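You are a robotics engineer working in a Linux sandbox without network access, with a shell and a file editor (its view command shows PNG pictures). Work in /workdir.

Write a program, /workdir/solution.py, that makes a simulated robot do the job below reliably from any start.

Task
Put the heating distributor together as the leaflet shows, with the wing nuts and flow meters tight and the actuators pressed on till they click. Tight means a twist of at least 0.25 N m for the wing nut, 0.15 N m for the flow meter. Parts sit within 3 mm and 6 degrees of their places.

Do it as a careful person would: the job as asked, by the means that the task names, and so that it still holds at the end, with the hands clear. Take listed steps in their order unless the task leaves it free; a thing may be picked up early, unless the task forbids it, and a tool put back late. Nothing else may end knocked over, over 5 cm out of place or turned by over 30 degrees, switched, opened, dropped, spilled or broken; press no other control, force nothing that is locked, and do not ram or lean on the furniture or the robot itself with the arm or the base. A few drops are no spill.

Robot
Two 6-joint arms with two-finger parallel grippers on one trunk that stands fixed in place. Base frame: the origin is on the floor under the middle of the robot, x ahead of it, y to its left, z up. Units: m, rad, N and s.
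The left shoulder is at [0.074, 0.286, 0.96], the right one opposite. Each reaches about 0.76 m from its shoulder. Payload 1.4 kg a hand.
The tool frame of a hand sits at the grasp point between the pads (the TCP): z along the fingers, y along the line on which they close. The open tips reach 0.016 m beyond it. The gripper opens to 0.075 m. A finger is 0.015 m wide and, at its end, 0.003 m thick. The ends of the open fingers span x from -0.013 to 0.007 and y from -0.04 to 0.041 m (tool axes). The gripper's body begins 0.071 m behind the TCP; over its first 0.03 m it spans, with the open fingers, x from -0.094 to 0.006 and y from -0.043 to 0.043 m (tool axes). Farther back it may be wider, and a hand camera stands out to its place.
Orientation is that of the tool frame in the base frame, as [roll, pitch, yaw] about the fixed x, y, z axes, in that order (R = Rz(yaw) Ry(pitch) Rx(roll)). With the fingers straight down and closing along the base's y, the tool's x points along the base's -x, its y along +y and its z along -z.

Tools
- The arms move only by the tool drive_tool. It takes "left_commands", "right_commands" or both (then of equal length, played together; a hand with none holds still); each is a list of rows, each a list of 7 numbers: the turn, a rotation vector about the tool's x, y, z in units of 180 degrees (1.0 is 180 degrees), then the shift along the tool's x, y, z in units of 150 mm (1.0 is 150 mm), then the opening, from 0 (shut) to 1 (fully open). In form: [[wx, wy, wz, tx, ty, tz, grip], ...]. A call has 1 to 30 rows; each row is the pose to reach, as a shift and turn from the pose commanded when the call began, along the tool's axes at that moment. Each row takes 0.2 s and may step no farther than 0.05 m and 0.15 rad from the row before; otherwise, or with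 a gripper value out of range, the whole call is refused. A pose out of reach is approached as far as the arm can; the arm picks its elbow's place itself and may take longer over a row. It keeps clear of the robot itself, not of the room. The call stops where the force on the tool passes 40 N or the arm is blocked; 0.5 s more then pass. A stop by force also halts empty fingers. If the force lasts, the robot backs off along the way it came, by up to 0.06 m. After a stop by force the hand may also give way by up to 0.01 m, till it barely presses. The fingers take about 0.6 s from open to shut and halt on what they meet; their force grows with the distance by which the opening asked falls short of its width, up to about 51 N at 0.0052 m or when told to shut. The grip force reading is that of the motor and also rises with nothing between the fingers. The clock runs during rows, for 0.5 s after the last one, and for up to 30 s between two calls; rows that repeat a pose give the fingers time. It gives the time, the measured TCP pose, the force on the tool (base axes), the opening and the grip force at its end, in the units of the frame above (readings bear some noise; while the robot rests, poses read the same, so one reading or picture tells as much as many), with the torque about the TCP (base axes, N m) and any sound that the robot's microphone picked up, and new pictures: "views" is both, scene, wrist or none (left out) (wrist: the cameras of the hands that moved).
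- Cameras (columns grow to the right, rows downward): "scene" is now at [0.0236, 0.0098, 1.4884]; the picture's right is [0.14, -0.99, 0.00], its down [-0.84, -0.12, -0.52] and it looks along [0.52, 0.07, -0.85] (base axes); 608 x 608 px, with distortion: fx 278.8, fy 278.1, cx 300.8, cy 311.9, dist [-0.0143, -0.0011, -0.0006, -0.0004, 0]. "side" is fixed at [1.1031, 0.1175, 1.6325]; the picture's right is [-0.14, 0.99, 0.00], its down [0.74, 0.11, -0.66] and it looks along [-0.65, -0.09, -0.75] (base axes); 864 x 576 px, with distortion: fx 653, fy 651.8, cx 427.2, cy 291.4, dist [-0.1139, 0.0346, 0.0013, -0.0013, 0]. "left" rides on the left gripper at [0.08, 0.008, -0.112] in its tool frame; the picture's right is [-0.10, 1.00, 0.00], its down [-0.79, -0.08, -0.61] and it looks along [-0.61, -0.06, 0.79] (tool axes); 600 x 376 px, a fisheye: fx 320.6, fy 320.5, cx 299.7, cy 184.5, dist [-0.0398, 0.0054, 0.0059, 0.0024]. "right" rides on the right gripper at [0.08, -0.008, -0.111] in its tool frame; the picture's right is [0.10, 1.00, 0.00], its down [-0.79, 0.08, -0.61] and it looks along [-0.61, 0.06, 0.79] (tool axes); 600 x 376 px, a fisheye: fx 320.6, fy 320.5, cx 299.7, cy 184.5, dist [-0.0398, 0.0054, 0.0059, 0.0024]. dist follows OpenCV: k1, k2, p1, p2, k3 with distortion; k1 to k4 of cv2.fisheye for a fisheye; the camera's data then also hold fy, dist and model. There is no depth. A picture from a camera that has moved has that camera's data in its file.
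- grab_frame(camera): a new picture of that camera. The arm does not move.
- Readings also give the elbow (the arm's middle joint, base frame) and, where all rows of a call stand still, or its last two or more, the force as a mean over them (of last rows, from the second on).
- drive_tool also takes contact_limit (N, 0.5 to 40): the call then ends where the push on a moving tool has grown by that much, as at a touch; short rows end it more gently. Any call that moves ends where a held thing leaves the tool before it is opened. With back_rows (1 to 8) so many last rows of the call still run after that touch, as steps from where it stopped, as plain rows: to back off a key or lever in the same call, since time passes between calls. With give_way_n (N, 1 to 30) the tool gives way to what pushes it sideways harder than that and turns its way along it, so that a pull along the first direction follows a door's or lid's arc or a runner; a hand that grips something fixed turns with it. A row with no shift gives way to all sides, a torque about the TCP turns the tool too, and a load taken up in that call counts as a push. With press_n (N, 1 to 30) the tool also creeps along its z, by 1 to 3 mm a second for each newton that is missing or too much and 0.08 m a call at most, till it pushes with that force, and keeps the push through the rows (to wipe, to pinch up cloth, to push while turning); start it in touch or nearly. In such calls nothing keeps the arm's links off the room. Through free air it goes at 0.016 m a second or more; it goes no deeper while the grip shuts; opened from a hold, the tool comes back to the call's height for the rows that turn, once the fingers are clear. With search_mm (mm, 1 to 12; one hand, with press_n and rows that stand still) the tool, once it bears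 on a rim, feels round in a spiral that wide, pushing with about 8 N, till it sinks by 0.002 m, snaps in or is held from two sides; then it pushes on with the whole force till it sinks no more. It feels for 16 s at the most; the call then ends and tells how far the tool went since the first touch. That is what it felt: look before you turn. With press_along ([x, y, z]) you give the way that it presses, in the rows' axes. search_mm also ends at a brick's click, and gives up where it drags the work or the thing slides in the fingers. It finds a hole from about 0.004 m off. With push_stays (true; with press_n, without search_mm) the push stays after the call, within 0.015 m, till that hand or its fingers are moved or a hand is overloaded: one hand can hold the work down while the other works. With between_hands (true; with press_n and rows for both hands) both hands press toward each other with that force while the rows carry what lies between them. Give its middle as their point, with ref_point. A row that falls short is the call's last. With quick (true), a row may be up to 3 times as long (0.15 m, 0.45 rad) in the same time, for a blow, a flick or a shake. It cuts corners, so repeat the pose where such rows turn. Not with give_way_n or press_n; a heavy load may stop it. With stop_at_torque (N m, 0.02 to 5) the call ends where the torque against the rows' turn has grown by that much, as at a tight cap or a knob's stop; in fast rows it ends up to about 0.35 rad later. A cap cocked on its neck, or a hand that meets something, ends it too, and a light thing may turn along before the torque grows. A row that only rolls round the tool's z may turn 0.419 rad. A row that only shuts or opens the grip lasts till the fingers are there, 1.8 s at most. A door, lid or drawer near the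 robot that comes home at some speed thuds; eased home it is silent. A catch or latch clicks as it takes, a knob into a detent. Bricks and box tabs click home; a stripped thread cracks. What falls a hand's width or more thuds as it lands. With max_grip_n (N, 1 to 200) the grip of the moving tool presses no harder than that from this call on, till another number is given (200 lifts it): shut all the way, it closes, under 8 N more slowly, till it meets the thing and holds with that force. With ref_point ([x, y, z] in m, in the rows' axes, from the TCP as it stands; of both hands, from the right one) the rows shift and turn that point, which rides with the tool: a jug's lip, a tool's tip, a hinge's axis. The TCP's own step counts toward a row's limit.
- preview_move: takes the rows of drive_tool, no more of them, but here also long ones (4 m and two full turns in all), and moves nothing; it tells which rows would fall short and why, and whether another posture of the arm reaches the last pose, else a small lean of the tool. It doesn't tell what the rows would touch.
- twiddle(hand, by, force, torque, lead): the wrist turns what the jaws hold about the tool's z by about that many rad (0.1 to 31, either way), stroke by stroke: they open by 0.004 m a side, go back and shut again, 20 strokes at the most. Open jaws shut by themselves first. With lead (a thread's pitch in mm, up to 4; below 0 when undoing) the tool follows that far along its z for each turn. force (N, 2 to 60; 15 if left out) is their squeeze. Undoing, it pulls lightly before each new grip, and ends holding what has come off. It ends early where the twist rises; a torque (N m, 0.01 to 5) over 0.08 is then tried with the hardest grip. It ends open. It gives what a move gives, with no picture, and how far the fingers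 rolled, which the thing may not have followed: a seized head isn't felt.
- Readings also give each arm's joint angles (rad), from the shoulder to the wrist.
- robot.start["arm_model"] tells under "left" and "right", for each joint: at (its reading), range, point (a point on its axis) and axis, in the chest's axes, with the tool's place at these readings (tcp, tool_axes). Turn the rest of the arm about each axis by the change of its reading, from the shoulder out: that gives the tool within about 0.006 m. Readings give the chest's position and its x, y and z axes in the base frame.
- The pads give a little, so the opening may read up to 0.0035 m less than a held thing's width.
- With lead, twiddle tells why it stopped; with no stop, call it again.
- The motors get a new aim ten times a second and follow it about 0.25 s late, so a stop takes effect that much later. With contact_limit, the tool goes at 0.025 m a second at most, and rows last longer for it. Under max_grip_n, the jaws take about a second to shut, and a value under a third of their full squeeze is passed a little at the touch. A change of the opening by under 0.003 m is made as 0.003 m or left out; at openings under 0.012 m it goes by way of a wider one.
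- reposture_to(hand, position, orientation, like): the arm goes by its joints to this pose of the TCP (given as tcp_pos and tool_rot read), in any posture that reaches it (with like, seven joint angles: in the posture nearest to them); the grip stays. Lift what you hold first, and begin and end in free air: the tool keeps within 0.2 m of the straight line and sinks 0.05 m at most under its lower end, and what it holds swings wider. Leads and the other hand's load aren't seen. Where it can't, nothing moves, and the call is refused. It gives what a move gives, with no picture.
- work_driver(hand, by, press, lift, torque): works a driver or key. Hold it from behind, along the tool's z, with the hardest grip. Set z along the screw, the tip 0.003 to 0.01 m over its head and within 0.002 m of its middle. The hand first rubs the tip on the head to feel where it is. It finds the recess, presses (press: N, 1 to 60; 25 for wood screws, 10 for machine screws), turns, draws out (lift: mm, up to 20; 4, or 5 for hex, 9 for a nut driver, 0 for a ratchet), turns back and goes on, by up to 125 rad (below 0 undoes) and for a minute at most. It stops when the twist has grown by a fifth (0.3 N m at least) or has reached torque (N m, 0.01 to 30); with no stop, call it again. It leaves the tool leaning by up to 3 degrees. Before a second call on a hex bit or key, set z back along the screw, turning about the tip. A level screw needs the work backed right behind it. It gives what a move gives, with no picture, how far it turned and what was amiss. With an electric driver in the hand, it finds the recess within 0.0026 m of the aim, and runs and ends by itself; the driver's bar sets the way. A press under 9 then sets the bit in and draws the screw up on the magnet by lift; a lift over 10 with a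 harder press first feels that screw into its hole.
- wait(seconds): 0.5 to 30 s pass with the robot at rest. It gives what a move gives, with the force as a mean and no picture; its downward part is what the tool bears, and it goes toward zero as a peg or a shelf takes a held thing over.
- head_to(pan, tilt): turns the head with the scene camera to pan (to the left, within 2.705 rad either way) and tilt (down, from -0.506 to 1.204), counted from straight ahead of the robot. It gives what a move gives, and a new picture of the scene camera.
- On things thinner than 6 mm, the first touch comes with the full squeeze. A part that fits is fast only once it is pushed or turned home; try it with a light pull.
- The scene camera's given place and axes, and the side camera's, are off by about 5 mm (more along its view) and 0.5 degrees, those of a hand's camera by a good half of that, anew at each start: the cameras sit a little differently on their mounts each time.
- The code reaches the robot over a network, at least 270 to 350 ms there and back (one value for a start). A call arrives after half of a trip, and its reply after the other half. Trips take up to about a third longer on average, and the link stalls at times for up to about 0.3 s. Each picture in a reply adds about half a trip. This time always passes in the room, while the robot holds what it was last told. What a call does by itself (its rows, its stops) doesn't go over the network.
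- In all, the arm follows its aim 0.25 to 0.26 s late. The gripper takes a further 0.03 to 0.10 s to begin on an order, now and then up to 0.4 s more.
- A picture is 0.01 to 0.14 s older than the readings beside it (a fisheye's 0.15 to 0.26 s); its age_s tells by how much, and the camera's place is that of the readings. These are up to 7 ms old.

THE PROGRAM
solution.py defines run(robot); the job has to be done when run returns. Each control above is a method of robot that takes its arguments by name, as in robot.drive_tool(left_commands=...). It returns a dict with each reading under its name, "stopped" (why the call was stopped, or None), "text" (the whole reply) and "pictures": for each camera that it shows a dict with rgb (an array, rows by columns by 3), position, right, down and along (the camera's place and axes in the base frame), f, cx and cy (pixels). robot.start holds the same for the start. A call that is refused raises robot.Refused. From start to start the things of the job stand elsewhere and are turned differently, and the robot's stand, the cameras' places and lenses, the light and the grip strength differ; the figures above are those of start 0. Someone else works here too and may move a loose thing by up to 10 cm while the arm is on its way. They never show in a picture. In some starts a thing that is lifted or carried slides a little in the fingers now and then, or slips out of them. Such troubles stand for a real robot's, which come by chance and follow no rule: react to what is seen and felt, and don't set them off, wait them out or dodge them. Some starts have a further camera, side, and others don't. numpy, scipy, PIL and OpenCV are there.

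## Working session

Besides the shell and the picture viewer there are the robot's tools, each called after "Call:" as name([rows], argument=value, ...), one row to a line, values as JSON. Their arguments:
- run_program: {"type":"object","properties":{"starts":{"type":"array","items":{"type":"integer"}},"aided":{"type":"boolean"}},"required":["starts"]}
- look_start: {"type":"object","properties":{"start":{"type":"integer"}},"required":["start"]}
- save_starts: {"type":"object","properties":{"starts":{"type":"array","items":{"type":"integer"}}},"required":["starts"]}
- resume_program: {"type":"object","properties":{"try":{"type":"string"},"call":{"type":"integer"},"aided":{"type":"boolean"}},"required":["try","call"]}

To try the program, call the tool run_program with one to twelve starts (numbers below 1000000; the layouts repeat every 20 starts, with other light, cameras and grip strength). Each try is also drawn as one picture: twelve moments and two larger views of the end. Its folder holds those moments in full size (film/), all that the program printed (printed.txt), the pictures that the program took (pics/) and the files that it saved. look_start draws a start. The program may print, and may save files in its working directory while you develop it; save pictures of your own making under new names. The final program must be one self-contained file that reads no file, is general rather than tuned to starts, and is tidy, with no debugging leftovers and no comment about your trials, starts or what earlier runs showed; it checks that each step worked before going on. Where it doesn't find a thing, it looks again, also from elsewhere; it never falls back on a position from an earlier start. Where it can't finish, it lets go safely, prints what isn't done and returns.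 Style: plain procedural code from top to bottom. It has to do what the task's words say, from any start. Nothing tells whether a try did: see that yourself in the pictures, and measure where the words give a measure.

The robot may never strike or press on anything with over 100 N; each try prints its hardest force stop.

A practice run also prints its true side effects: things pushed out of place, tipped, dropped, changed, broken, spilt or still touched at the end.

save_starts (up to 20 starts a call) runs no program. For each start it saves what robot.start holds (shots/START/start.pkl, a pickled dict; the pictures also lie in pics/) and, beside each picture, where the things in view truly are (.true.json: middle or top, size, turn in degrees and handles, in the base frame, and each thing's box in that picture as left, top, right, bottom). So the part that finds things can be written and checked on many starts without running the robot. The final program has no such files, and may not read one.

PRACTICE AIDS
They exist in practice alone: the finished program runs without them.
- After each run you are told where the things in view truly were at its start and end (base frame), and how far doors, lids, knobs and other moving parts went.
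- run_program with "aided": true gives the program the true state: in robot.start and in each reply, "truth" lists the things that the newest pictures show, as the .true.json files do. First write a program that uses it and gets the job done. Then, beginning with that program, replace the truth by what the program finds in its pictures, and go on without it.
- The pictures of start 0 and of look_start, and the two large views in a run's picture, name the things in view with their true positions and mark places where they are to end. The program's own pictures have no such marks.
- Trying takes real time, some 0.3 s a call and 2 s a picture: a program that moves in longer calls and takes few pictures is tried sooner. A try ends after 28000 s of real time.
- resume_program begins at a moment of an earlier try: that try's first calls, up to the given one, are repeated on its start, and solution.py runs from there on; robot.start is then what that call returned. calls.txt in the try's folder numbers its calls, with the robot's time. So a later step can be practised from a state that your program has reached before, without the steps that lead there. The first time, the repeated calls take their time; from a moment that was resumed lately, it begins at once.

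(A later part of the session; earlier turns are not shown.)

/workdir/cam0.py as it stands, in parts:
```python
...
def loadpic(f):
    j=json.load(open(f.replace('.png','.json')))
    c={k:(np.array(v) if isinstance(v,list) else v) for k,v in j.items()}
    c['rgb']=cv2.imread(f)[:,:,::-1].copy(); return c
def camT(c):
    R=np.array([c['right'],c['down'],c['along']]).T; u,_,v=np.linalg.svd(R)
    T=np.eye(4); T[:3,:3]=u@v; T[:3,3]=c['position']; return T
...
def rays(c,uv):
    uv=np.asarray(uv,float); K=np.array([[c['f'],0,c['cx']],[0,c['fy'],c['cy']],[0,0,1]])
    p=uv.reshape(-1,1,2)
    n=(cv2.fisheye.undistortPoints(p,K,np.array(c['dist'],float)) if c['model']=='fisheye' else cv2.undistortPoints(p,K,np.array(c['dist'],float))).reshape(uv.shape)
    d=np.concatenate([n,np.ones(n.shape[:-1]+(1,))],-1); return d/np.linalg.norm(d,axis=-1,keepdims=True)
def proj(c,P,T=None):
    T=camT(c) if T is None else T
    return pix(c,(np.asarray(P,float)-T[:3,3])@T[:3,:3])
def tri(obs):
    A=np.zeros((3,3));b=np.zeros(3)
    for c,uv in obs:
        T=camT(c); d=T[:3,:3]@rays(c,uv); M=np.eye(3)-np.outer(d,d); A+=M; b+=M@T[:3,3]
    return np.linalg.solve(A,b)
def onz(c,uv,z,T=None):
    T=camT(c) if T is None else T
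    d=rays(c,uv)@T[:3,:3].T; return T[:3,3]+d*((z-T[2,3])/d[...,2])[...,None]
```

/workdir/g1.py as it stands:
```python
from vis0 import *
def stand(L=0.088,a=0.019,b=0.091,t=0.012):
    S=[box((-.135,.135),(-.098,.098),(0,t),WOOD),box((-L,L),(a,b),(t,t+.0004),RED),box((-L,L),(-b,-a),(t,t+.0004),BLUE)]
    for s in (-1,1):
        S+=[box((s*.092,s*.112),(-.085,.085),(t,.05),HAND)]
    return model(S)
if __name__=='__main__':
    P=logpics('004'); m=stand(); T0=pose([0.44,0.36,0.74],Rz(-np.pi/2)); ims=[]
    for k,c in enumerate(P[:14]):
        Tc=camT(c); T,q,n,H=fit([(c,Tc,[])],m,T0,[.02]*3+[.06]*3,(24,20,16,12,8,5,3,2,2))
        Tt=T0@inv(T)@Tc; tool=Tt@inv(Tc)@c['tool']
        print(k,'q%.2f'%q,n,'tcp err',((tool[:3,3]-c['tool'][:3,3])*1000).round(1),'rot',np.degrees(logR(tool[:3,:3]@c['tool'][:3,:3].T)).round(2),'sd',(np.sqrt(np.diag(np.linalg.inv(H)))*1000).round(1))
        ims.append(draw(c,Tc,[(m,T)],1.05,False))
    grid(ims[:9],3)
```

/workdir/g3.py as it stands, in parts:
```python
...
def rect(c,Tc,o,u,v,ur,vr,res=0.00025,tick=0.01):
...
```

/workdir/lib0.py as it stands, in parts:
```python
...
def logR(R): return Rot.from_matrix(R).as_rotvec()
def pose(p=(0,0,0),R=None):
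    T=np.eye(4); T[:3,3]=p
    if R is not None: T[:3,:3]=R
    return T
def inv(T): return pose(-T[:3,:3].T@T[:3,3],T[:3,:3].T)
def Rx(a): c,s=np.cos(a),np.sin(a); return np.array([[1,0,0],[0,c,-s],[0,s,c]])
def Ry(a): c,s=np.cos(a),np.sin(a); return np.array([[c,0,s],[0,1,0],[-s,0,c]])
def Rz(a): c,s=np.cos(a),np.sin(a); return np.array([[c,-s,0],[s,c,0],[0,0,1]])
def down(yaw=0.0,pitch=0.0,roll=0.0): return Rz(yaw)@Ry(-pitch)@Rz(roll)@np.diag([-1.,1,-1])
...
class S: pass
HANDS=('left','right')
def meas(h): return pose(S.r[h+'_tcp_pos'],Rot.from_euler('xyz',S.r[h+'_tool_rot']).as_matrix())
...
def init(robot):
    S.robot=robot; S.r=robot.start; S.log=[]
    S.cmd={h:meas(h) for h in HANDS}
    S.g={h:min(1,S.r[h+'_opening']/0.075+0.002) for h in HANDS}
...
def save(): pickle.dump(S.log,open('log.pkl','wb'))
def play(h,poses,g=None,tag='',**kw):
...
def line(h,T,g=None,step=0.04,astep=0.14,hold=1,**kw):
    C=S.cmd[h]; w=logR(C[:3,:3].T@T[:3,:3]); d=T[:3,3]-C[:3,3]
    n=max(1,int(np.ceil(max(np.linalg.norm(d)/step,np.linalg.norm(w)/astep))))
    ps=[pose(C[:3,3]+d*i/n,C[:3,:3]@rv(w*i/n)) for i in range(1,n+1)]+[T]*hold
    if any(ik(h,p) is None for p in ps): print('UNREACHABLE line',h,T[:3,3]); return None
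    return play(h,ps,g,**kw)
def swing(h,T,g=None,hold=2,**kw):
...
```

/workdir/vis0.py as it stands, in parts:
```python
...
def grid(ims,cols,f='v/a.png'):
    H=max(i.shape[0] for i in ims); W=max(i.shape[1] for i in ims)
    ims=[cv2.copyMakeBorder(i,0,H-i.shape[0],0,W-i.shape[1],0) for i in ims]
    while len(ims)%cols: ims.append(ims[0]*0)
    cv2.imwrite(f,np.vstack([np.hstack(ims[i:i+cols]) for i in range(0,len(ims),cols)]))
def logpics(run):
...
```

View /workdir/v/a.png

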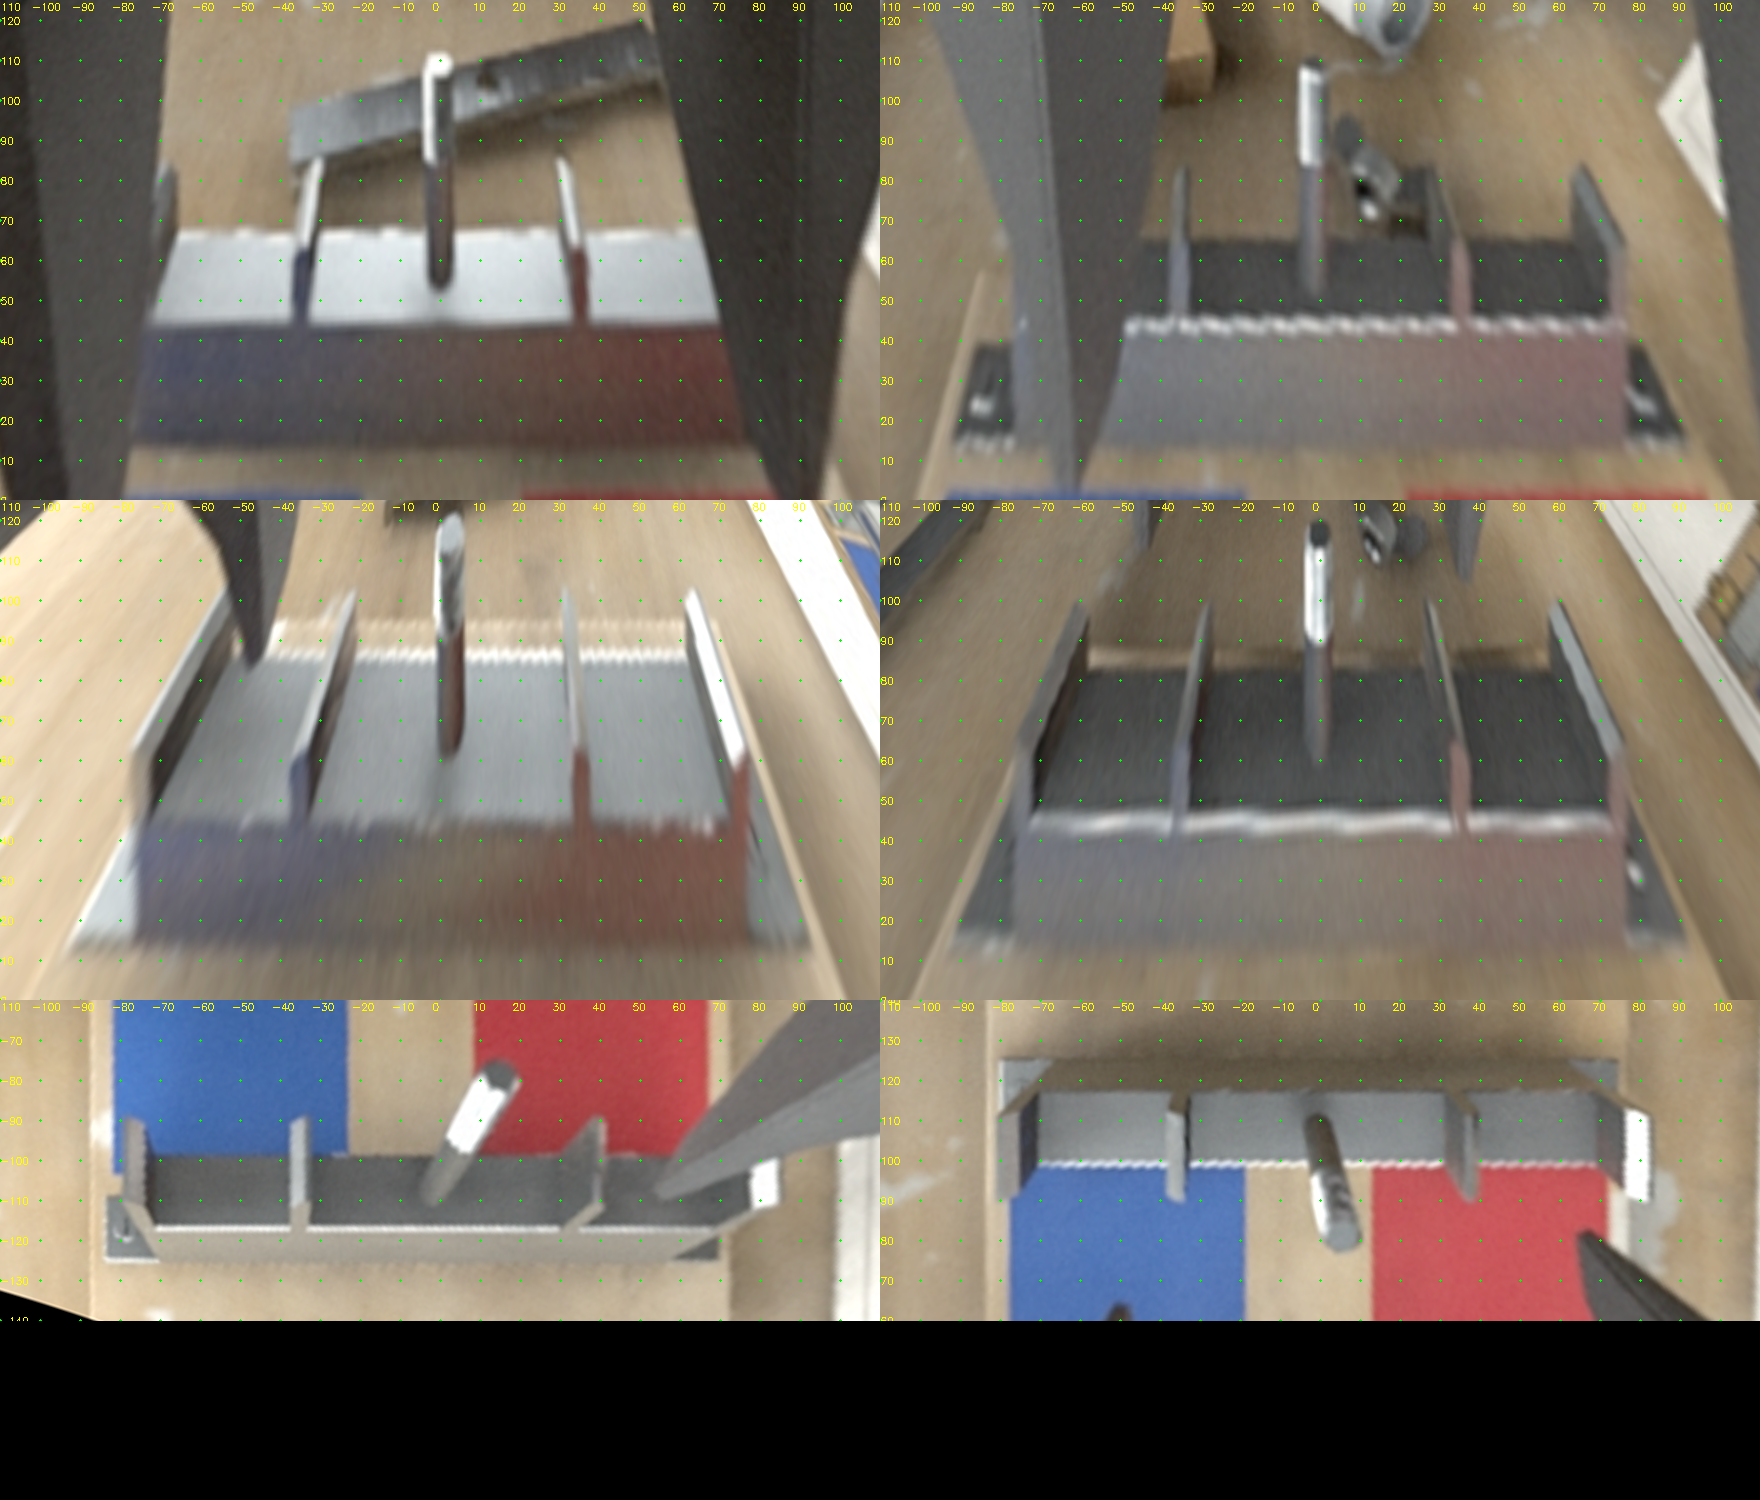

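```bash
cd /workdir; python3 - <<'E'
from cam0 import *
np.set_printoptions(precision=3,suppress=True)
a=loadpic('shots/0/pics/000_scene.png'); b=loadpic('shots/0/pics/000_side.png')
print(tri([(a,(111,389)),(b,(672,200))]),tri([(a,(70,507)),(b,(659,126))]),tri([(a,(555,590)),(b,(258,95))]))
for z in (0.893,):
    print(onz(a,[(111,389),(70,507),(555,590),(530,450)],z)); print(onz(b,[(672,200),(659,126),(258,95),(221,163)],z))
print(tri([(a,(111,389)),(b,(672,200))]))
T=camT(b); d=T[:3,:3]@rays(b,(665,225)); print(T[:3,3]+d*(0.17-T[0,3])/d[0])
E
cat > exp.py <<'E'
def run(robot):
    init(robot)
    swing('right',pose([0.35,-0.1,0.92],down(0.4,0.0)))
    swing('left',pose([0.40,0.36,0.95],down(0,0.5)))
    for h in HANDS:
        for g in (1,0.7,0.4,0.2,0):
            play(h,[S.cmd[h]]*3,g,views='wrist',tag='open')
        play(h,[S.cmd[h]]*3,1)
    # probe the chest plate
    def probe(h,T):
        D=inv(S.cmd[h])@T
        r=robot.preview_move(**{h+'_commands':[[float(x) for x in np.r_[logR(D[:3,:3])/np.pi,D[:3,3]/0.15,1]]]})
        print(T[:3,3],r['text'][:400], list(r.keys()))
    for z in (0.76,0.8,0.85,0.9,0.95):
        line('left',pose([0.36,0.2,max(z,0.9)],down(0,0)))
        probe('left',pose([0.36,0.2,z],down(0,0)))
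        probe('left',pose([0.15,0.2,z],down(0,0)))
    # one hand looks at the other
    swing('left',pose([0.42,0.10,0.98],down(-0.5,0.3)))
    for T in (pose([0.42,-0.08,1.02],Rz(0.5)@Ry(-0.3)@Rx(1.1)@down(0,0,1.5)),pose([0.40,-0.06,1.08],Rz(0.5)@Ry(-0.3)@Rx(0.9)@down(0,0,1.5))):
        swing('right',T,views='wrist',tag='other')
        for roll in (-1.5,1.5,0):
            swing('left',pose([0.42,0.10,0.98],down(-0.5,0.3,roll)))
            play('right',[S.cmd['right']],views='both',tag='other')
    save()
E
cat lib0.py exp.py > solution.py
```

```text
[0.141 0.445 0.864] [-0.08   0.43   0.866] [-0.076 -0.426  0.867]
[[ 0.135  0.439  0.893]
 [-0.075  0.409  0.893]
 [-0.072 -0.411  0.893]
 [ 0.135 -0.425  0.893]]
[[ 0.187  0.421  0.893]
 [-0.042  0.422  0.893]
 [-0.034 -0.404  0.893]
 [ 0.2   -0.398  0.893]]
[0.141 0.445 0.864]
[0.17  0.43  0.818]
```

Call:
run_program(starts=[5])

```text
start 5: the program ran to its end; ended at 71 s after 42 calls; force stops 0; side effects: none; picture: runs/005_start5/film.png
truly, at the start (base frame, m): distributor stand middle [0.44, 0.36, 0.793], turned -90.0 degrees; red flow bar middle [0.427, 0.666, 0.788], turned 1.0 degrees; blue return bar middle [0.425, 0.754, 0.788], turned 1.0 degrees; clamp strap middle [0.46, 0.556, 0.747], turned 105.0 degrees; clamp strap middle [0.249, 0.259, 0.747], turned 7.0 degrees; wing nut middle [0.474, 0.187, 0.748], turned 38.0 degrees; wing nut middle [0.461, -0.073, 0.748], turned 108.0 degrees; flow meter middle [0.234, 0.421, 0.753], turned -122.0 degrees; valve actuator middle [0.483, 0.108, 0.76], turned 54.0 degrees; flow meter middle [0.323, 0.08, 0.753], turned 175.0 degrees; valve actuator middle [0.231, 0.123, 0.76], turned -45.0 degrees; flow meter middle [0.233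, -0.012, 0.753], turned -145.0 degrees; valve actuator middle [0.585, 0.066, 0.76], turned 93.0 degrees; meter holder middle [0.368, 0.066, 0.751], turned -102.0 degrees; thumb screw middle [0.3, -0.195, 0.762], turned -90.0 degrees; thumb screw middle [0.3, -0.237, 0.762], turned -90.0 degrees
truly, at the end (base frame, m): distributor stand middle [0.44, 0.36, 0.793], turned -90.0 degrees; red flow bar middle [0.427, 0.666, 0.788], turned 1.0 degrees; blue return bar middle [0.425, 0.754, 0.788], turned 1.0 degrees; clamp strap middle [0.46, 0.556, 0.747], turned 105.0 degrees; clamp strap middle [0.249, 0.259, 0.747], turned 7.0 degrees; wing nut middle [0.474, 0.187, 0.748], turned 38.0 degrees; wing nut middle [0.461, -0.073, 0.748], turned 108.0 degrees; flow meter middle [0.234, 0.421, 0.753], turned -122.0 degrees; valve actuator middle [0.483, 0.108, 0.76], turned 54.0 degrees; flow meter middle [0.323, 0.08, 0.753], turned 175.0 degrees; valve actuator middle [0.231, 0.123, 0.76], turned -45.0 degrees; flow meter middle [0.233, -0.012, 0.753], turned -145.0 degrees; valve actuator middle [0.585, 0.066, 0.76], turned 93.0 degrees; thumb screw middle [0.3, -0.195, 0.762], turned -90.0 degrees; thumb screw middle [0.3, -0.237, 0.762], turned -90.0 degrees; screw holder middle [0.3, -0.258, 0.751], turned -90.0 degrees
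203  0.8992] err [-2.1  3.  -0.8] [-0.1 -0.3 -0.7] F [-4.8, 2.2, -1.1] o 0.075 0.0 
[0.36 0.2  0.85] every row is in reach ['stopped', 'text', 'every row is in reach', 'pictures']
[0.15 0.2  0.85] left hand would fall short: row 1 (row 1: the arm would meet the robot's body; short by 0.023 m and 0.0 rad; no clear posture reaches the last pose from here) ['stopped', 'text', 'left hand would fall short', 'pictures']
 l t33.0 p [0.3581 0.2029 0.8992] err [-1.9  2.9 -0.8] [-0.1 -0.3 -0.7] F [-4.0, 2.1, -1.4] o 0.075 0.1 
[0.36 0.2  0.9 ] every row is in reach ['stopped', 'text', 'every row is in reach', 'pictures']
[0.15 0.2  0.9 ] every row is in reach ['stopped', 'text', 'every row is in reach', 'pictures']
 l t35.1 p [0.358  0.2027 0.9398] err [ -2.    2.7 -10.2] [ 0.3  1.1 -0.6] F [-0.5, 0.2, -3.0] o 0.075 0.2 
[0.36 0.2  0.95] every row is in reach ['stopped', 'text', 'every row is in reach', 'pictures']
[0.15 0.2  0.95] every row is in reach ['stopped', 'text', 'every row is in reach', 'pictures']
 l t38.0 p [0.4119 0.1053 0.9832] err [-8.1  5.3  3.2] [0.1 0.9 0.7] F [-6.5, 3.4, -2.2] o 0.075 0.0 
UNREACHABLE right [ 0.42 -0.08  1.02]
 l t41.4 p [0.4201 0.0997 0.9745] err [ 0.1 -0.3 -5.5] [-0.1  1.4  0.6] F [5.1, -4.3, 2.3] o 0.075 0.1 
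other r t42.5 p [ 0.347  -0.1008  0.924 ] err [-3.  -0.8  4. ] [ 0.1 -0.4 -0.5] F [-1.1, -0.5, 1.3] o 0.0746 0.1 
 l t48.5 p [0.4199 0.1    0.975 ] err [-0.1  0.  -5. ] [ 1.1  0.6 -0.9] F [5.4, -2.5, 1.8] o 0.075 0.0 
other r t49.5 p [ 0.3469 -0.1007  0.924 ] err [-3.1 -0.7  4. ] [ 0.  -0.3 -0.5] F [-0.6, 0.0, 0.9] o 0.0746 0.0 
 l t53.2 p [0.417  0.1005 0.9816] err [-3.   0.5  1.6] [-1.2 -0.1  0.9] F [-6.5, 2.5, -3.6] o 0.075 0.2 
other r t54.2 p [ 0.3469 -0.1007  0.9238] err [-3.1 -0.7  3.8] [ 0.  -0.3 -0.5] F [-1.7, -0.7, 0.6] o 0.0746 0.1 
UNREACHABLE right [ 0.4  -0.06  1.08]
 l t57.9 p [0.4192 0.0998 0.9742] err [-0.8 -0.2 -5.8] [-0.1  1.4  1. ] F [4.8, -3.5, 2.5] o 0.075 0.0 
other r t59.0 p [ 0.3469 -0.1007  0.9236] err [-3.1 -0.7  3.6] [ 0.  -0.3 -0.5] F [-1.1, -0.5, 0.7] o 0.0746 0.0 
 l t64.9 p [0.4191 0.0999 0.974 ] err [-0.9 -0.1 -6. ] [ 1.2  0.6 -0.9] F [3.6, -2.0, 1.5] o 0.075 0.0 
other r t65.9 p [ 0.3466 -0.1009  0.9232] err [-3.4 -0.9  3.2] [-0.  -0.2 -0.5] F [-0.9, -0.8, 0.6] o 0.0746 0.1 
 l t69.6 p [0.4175 0.1015 0.9818] err [-2.5  1.5  1.8] [-0.9 -0.1  1. ] F [-6.2, 4.1, -2.4] o 0.075 0.0 
other r t70.7 p [ 0.3466 -0.1009  0.9231] err [-3.4 -0.9  3.1] [-0.  -0.2 -0.4] F [0.1, 0.3, 0.2] o 0.0746 0.0
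```

```bash
cd /workdir; grep -a "0.15 0.2" runs/005_start5/printed.txt | cut -c1-170; grep -a "^open" runs/005_start5/printed.txt | cut -c1-30,100-; ls runs/005_start5/pics/*.png | sed 's/.*\///' | tr '\n' ' '; python3 - <<'E'
from vis0 import *
P=logpics('005')
ims=[cv2.resize((255*(c['rgb'][100:,60:540,::-1]/255)**0.6).astype(np.uint8),None,fx=2,fy=2,interpolation=cv2.INTER_CUBIC) for c in (P[0],P[2],P[3],P[4])]
grid(ims,2)
E
```

```text
[0.15 0.2  0.76] left hand would fall short: row 1 (row 1: the arm would meet the robot's body; short by 0.036 m and 0.0 rad; no clear posture reaches the last pose from 
[0.15 0.2  0.8 ] left hand would fall short: row 1 (row 1: the arm would meet the robot's body; short by 0.025 m and 0.0 rad; no clear posture reaches the last pose from 
[0.15 0.2  0.85] left hand would fall short: row 1 (row 1: the arm would meet the robot's body; short by 0.023 m and 0.0 rad; no clear posture reaches the last pose from 
[0.15 0.2  0.9 ] every row is in reach ['stopped', 'text', 'every row is in reach', 'pictures']
[0.15 0.2  0.95] every row is in reach ['stopped', 'text', 'every row is in reach', 'pictures']
open l t5.4 p [0.3939 0.3615 0 0.0 
open l t7.1 p [0.394  0.3615 03 0.0 
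open l t8.9 p [0.3941 0.3614 09 0.1 
open l t10.9 p [0.3943 0.3613 5 0.0 
open l t12.6 p [0.3944 0.3613  44.5 
open r t16.2 p [ 0.3476 -0.100o 0.075 0.1 
open r t17.9 p [ 0.3476 -0.100 0.053 0.1 
open r t19.7 p [ 0.3473 -0.100 0.0299 0.0 
open r t21.5 p [ 0.3471 -0.100o 0.015 0.0 
open r t23.3 p [ 0.3471 -0.100o 0.0 43.9 
000_left.png 000_right.png 000_scene.png 000_side.png 003_left.png 005_left.png 006_left.png 007_left.png 009_left.png 011_right.png 013_right.png 014_right.png 015_right.png 017_right.png 039_right.png 039_scene.png 042_right.png 042_scene.png 044_right.png 044_scene.png 046_right.png 046_scene.png 049_right.png 049_scene.png 051_right.png 051_scene.png 
```

View /workdir/v/a.png

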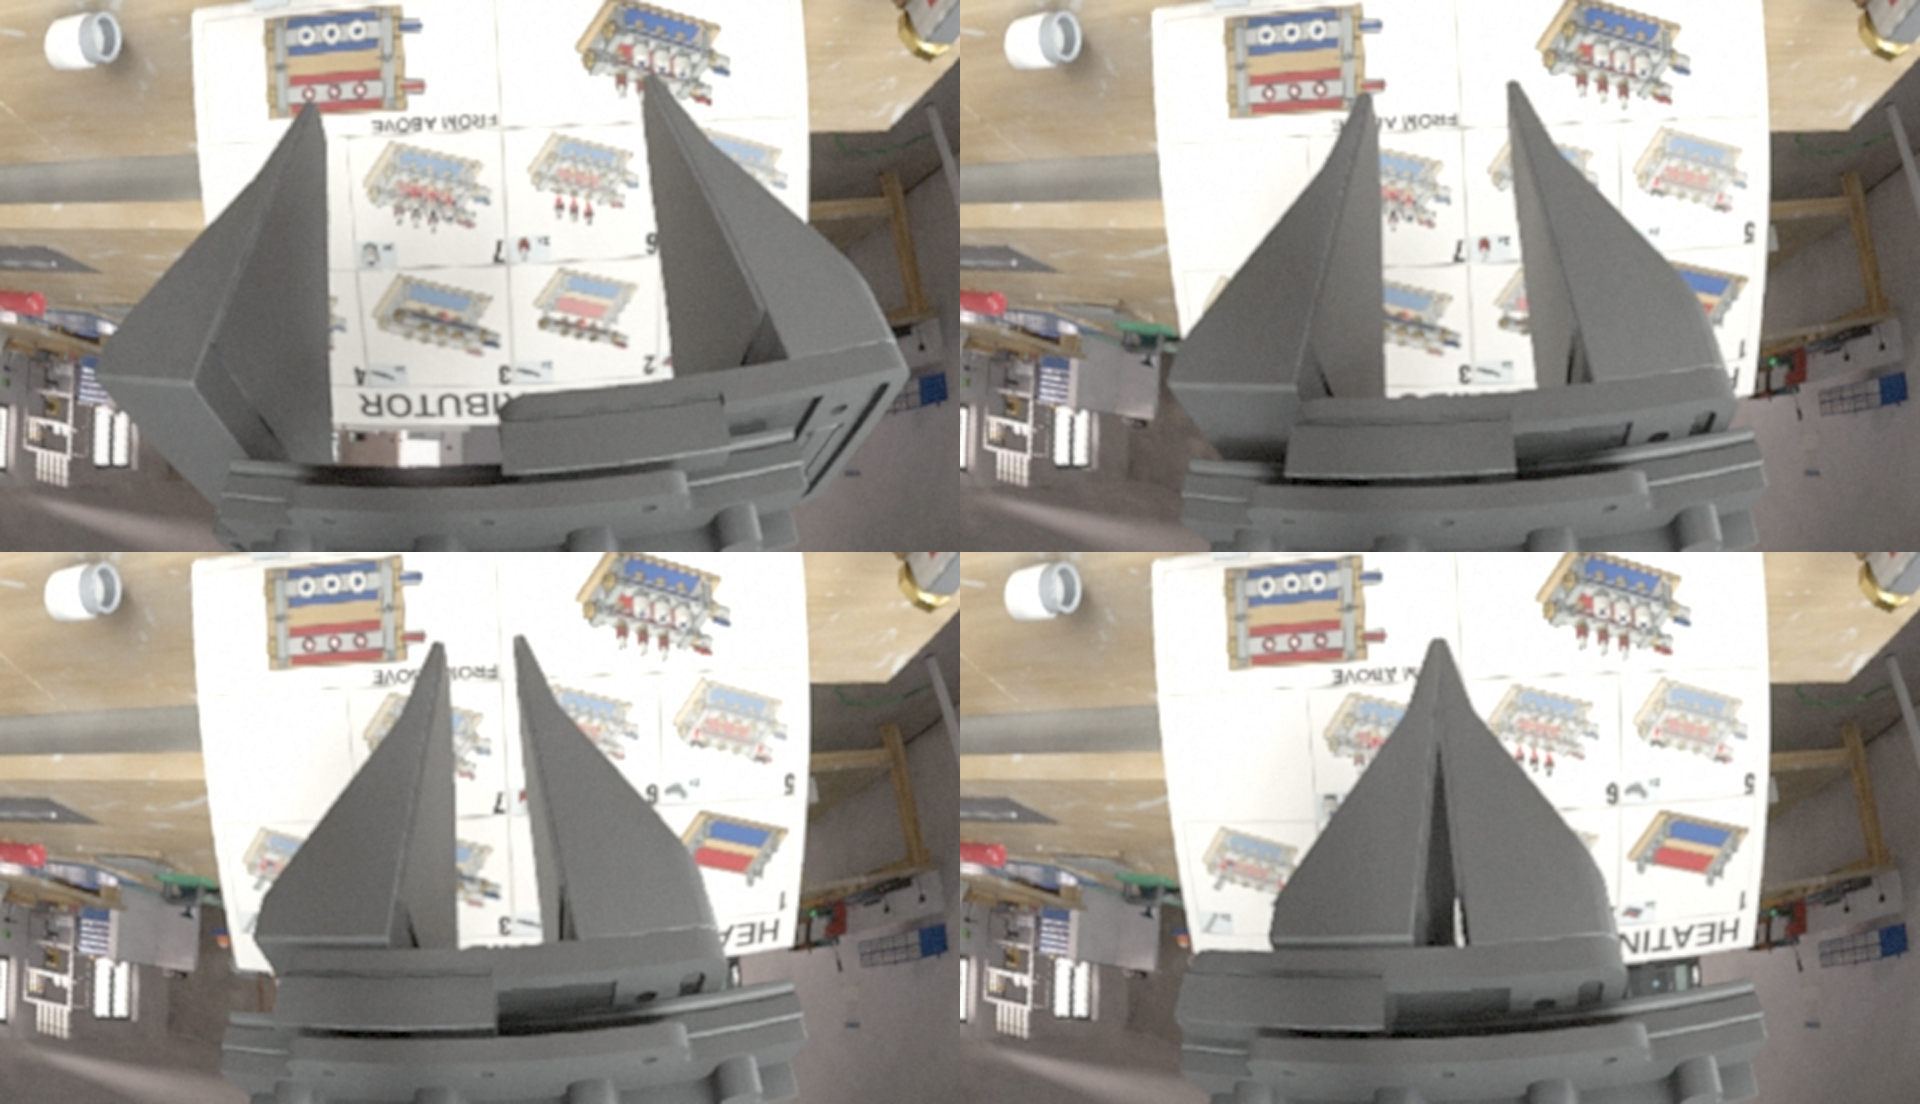

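```bash
cd /workdir; cat > g4.py <<'E'
from g3 import *
ims=[]
for s in range(20):
    S.r=pickle.load(open(f'shots/{s}/start.pkl','rb'))
    o=[]
    for h in HANDS:
        c=S.r['pictures'][h]; X=inv(meas(h))@camT(c); o.append(np.r_[X[:3,3]*1000,np.degrees(logR(X[:3,:3]))].round(1))
    if s<6: print(s,*o,c['f'],c['cx'],c['cy'],c['dist'])
for s,h in ((4,'left'),(6,'left'),(14,'left'),(15,'left')):
    S.r=pickle.load(open(f'shots/{s}/start.pkl','rb')); c=S.r['pictures']['side']
    Tc=inv(meas(h))@camT(c); print(Tc[:3,3])
    ims.append(rect(c,Tc,(0,0,0),(1,0,0),(0,0,-1),(-.14,.14),(-.06,.30),0.0006,0.02))
Q=logpics('005')
for k,y in ((0,.0375),(0,-.0375),(5,.0375),(5,-.0375)):
    c=Q[k]; ims.append(rect(c,inv(c['tool'])@camT(c),(0,y,0),(1,0,0),(0,0,-1),(-.07,.03),(-.03,.08),0.00022,0.01))
grid(ims,4)
E
python3 g4.py
```

```text
0 [  78.8    7.5 -111.4  -28.5  -31.3   91.8] [  80.9   -7.  -111.5  -30.6  -27.8   81.1] 320.6 299.7 184.5 [-0.0398  0.0054  0.0059  0.0024]
1 [  80.6    6.9 -111.3  -28.5  -31.4   91.7] [  79.    -7.4 -111.3  -30.6  -27.7   81.1] 320.6 299.7 184.5 [-0.0398  0.0054  0.0059  0.0024]
2 [  80.9    6.8 -111.3  -28.4  -31.2   91.7] [  78.5   -7.4 -111.5  -30.5  -27.6   81.1] 320.6 299.7 184.5 [-0.0398  0.0054  0.0059  0.0024]
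3 [  79.3    6.7 -111.5  -28.4  -31.4   91.9] [  79.7   -6.7 -111.4  -30.5  -27.8   81.2] 320.6 299.7 184.5 [-0.0398  0.0054  0.0059  0.0024]
4 [  79.1    6.9 -111.1  -28.4  -31.3   91.8] [  80.    -6.4 -111.3  -30.6  -27.7   81.1] 320.6 299.7 184.5 [-0.0398  0.0054  0.0059  0.0024]
5 [  81.     7.3 -111.4  -28.4  -31.4   91.9] [  79.4   -8.2 -111.4  -30.6  -27.7   81.2] 320.6 299.7 184.5 [-0.0398  0.0054  0.0059  0.0024]
[ 0.3905  0.9005 -0.7135]
[ 0.1897  0.6113 -0.5462]
[ 0.0651  0.7887 -0.4646]
[ 0.0329  0.7527 -0.5323]
```

View /workdir/v/a.png

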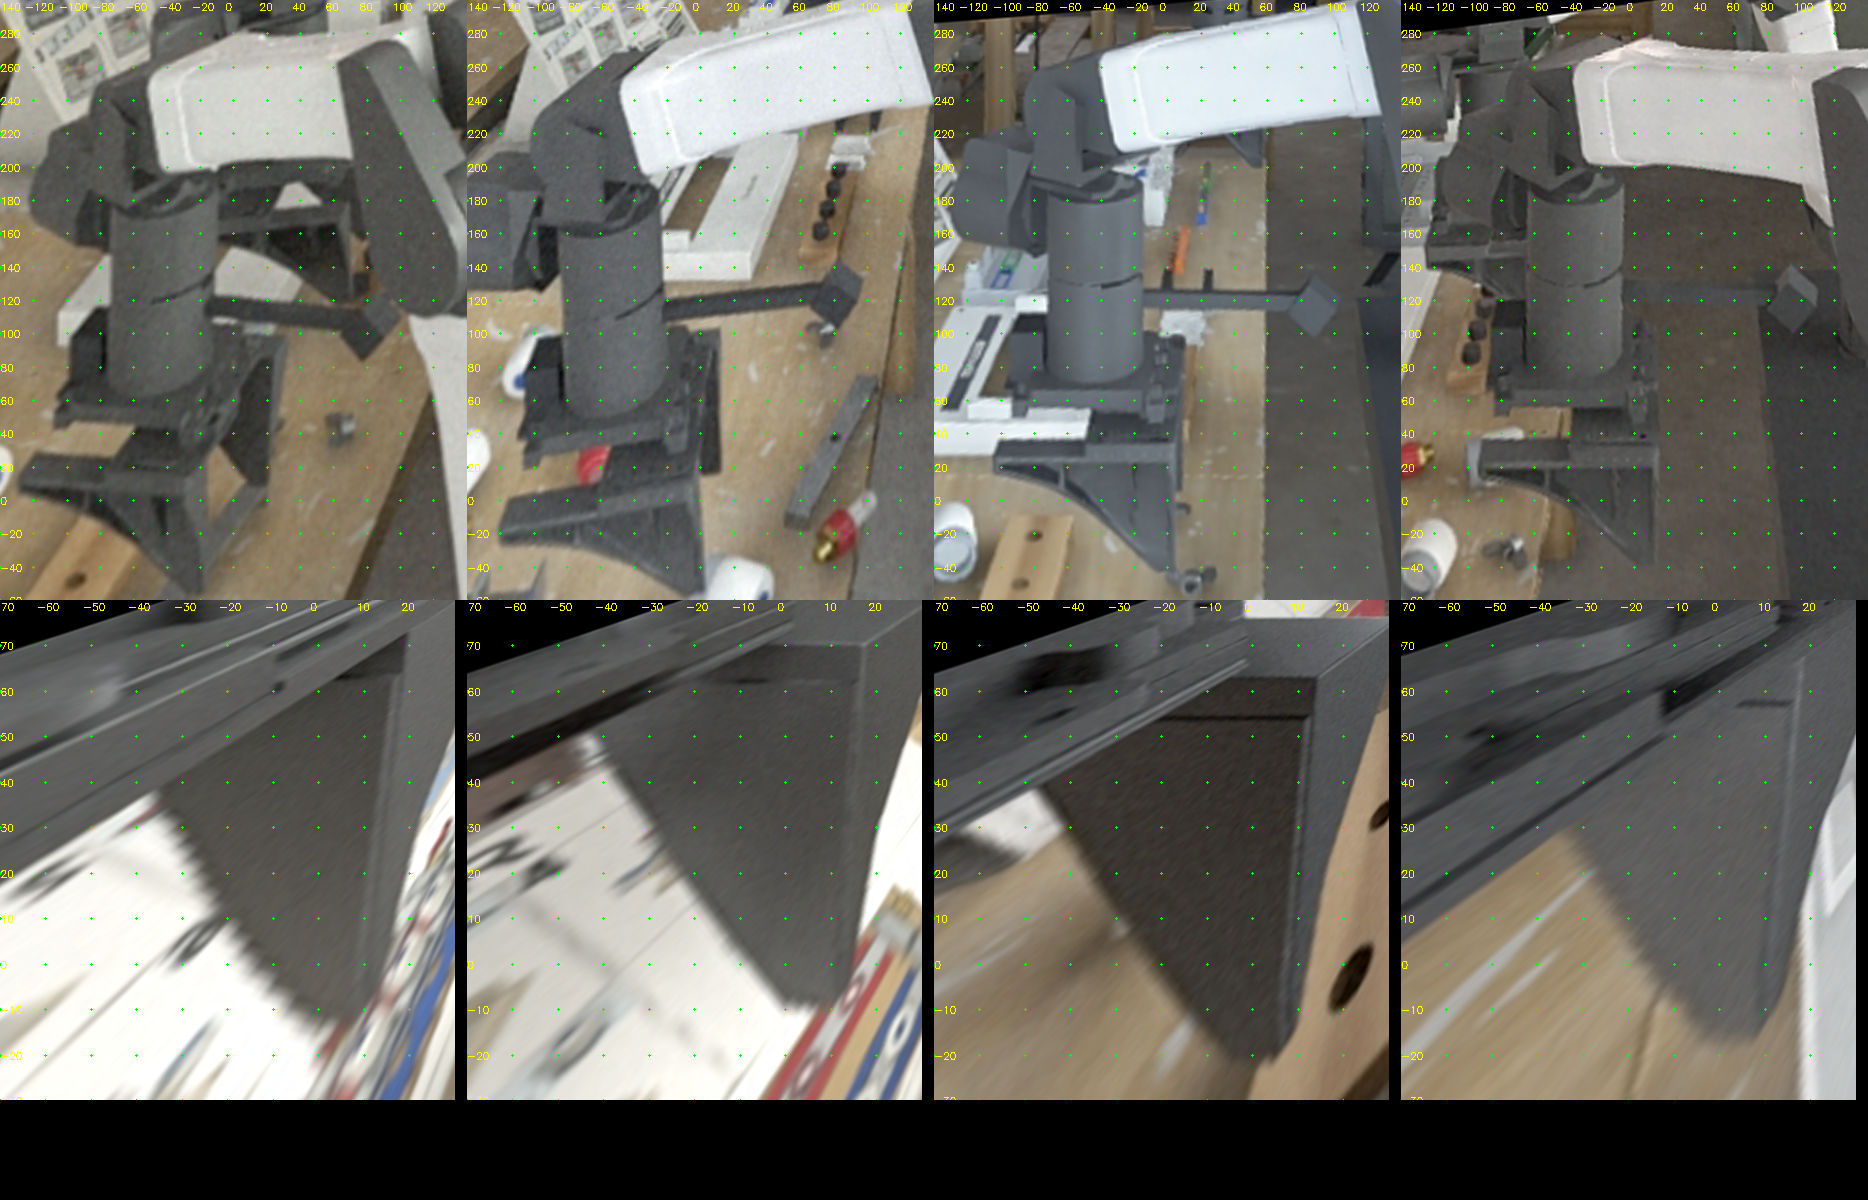

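```bash
cd /workdir; cat > g5.py <<'E'
from g3 import *
ims=[]
for h in HANDS:
  for s in range(10):
    S.r=pickle.load(open(f'shots/{s}/start.pkl','rb')); c=S.r['pictures'][h]
    a=np.vstack([c['rgb'][120:180,190:240],c['rgb'][120:180,365:415]])
    im=cv2.resize((255*(a[:,:,::-1]/255)**0.6).astype(np.uint8),None,fx=3.5,fy=3.5,interpolation=cv2.INTER_CUBIC)
    for y,(ox,oy) in ((-.0375,(190,120)),(.0375,(365,60))):
        for x in (-.003,.005):
            u,v=proj(c,[x,y,.016],inv(meas(h))@camT(c)); cv2.circle(im,(int((u-ox+.5)*3.5),int((v-oy+.5)*3.5)),2,(0,255,0),-1)
    ims.append(im)
grid(ims,10)
E
python3 g5.py
```

```text
(no output)
```

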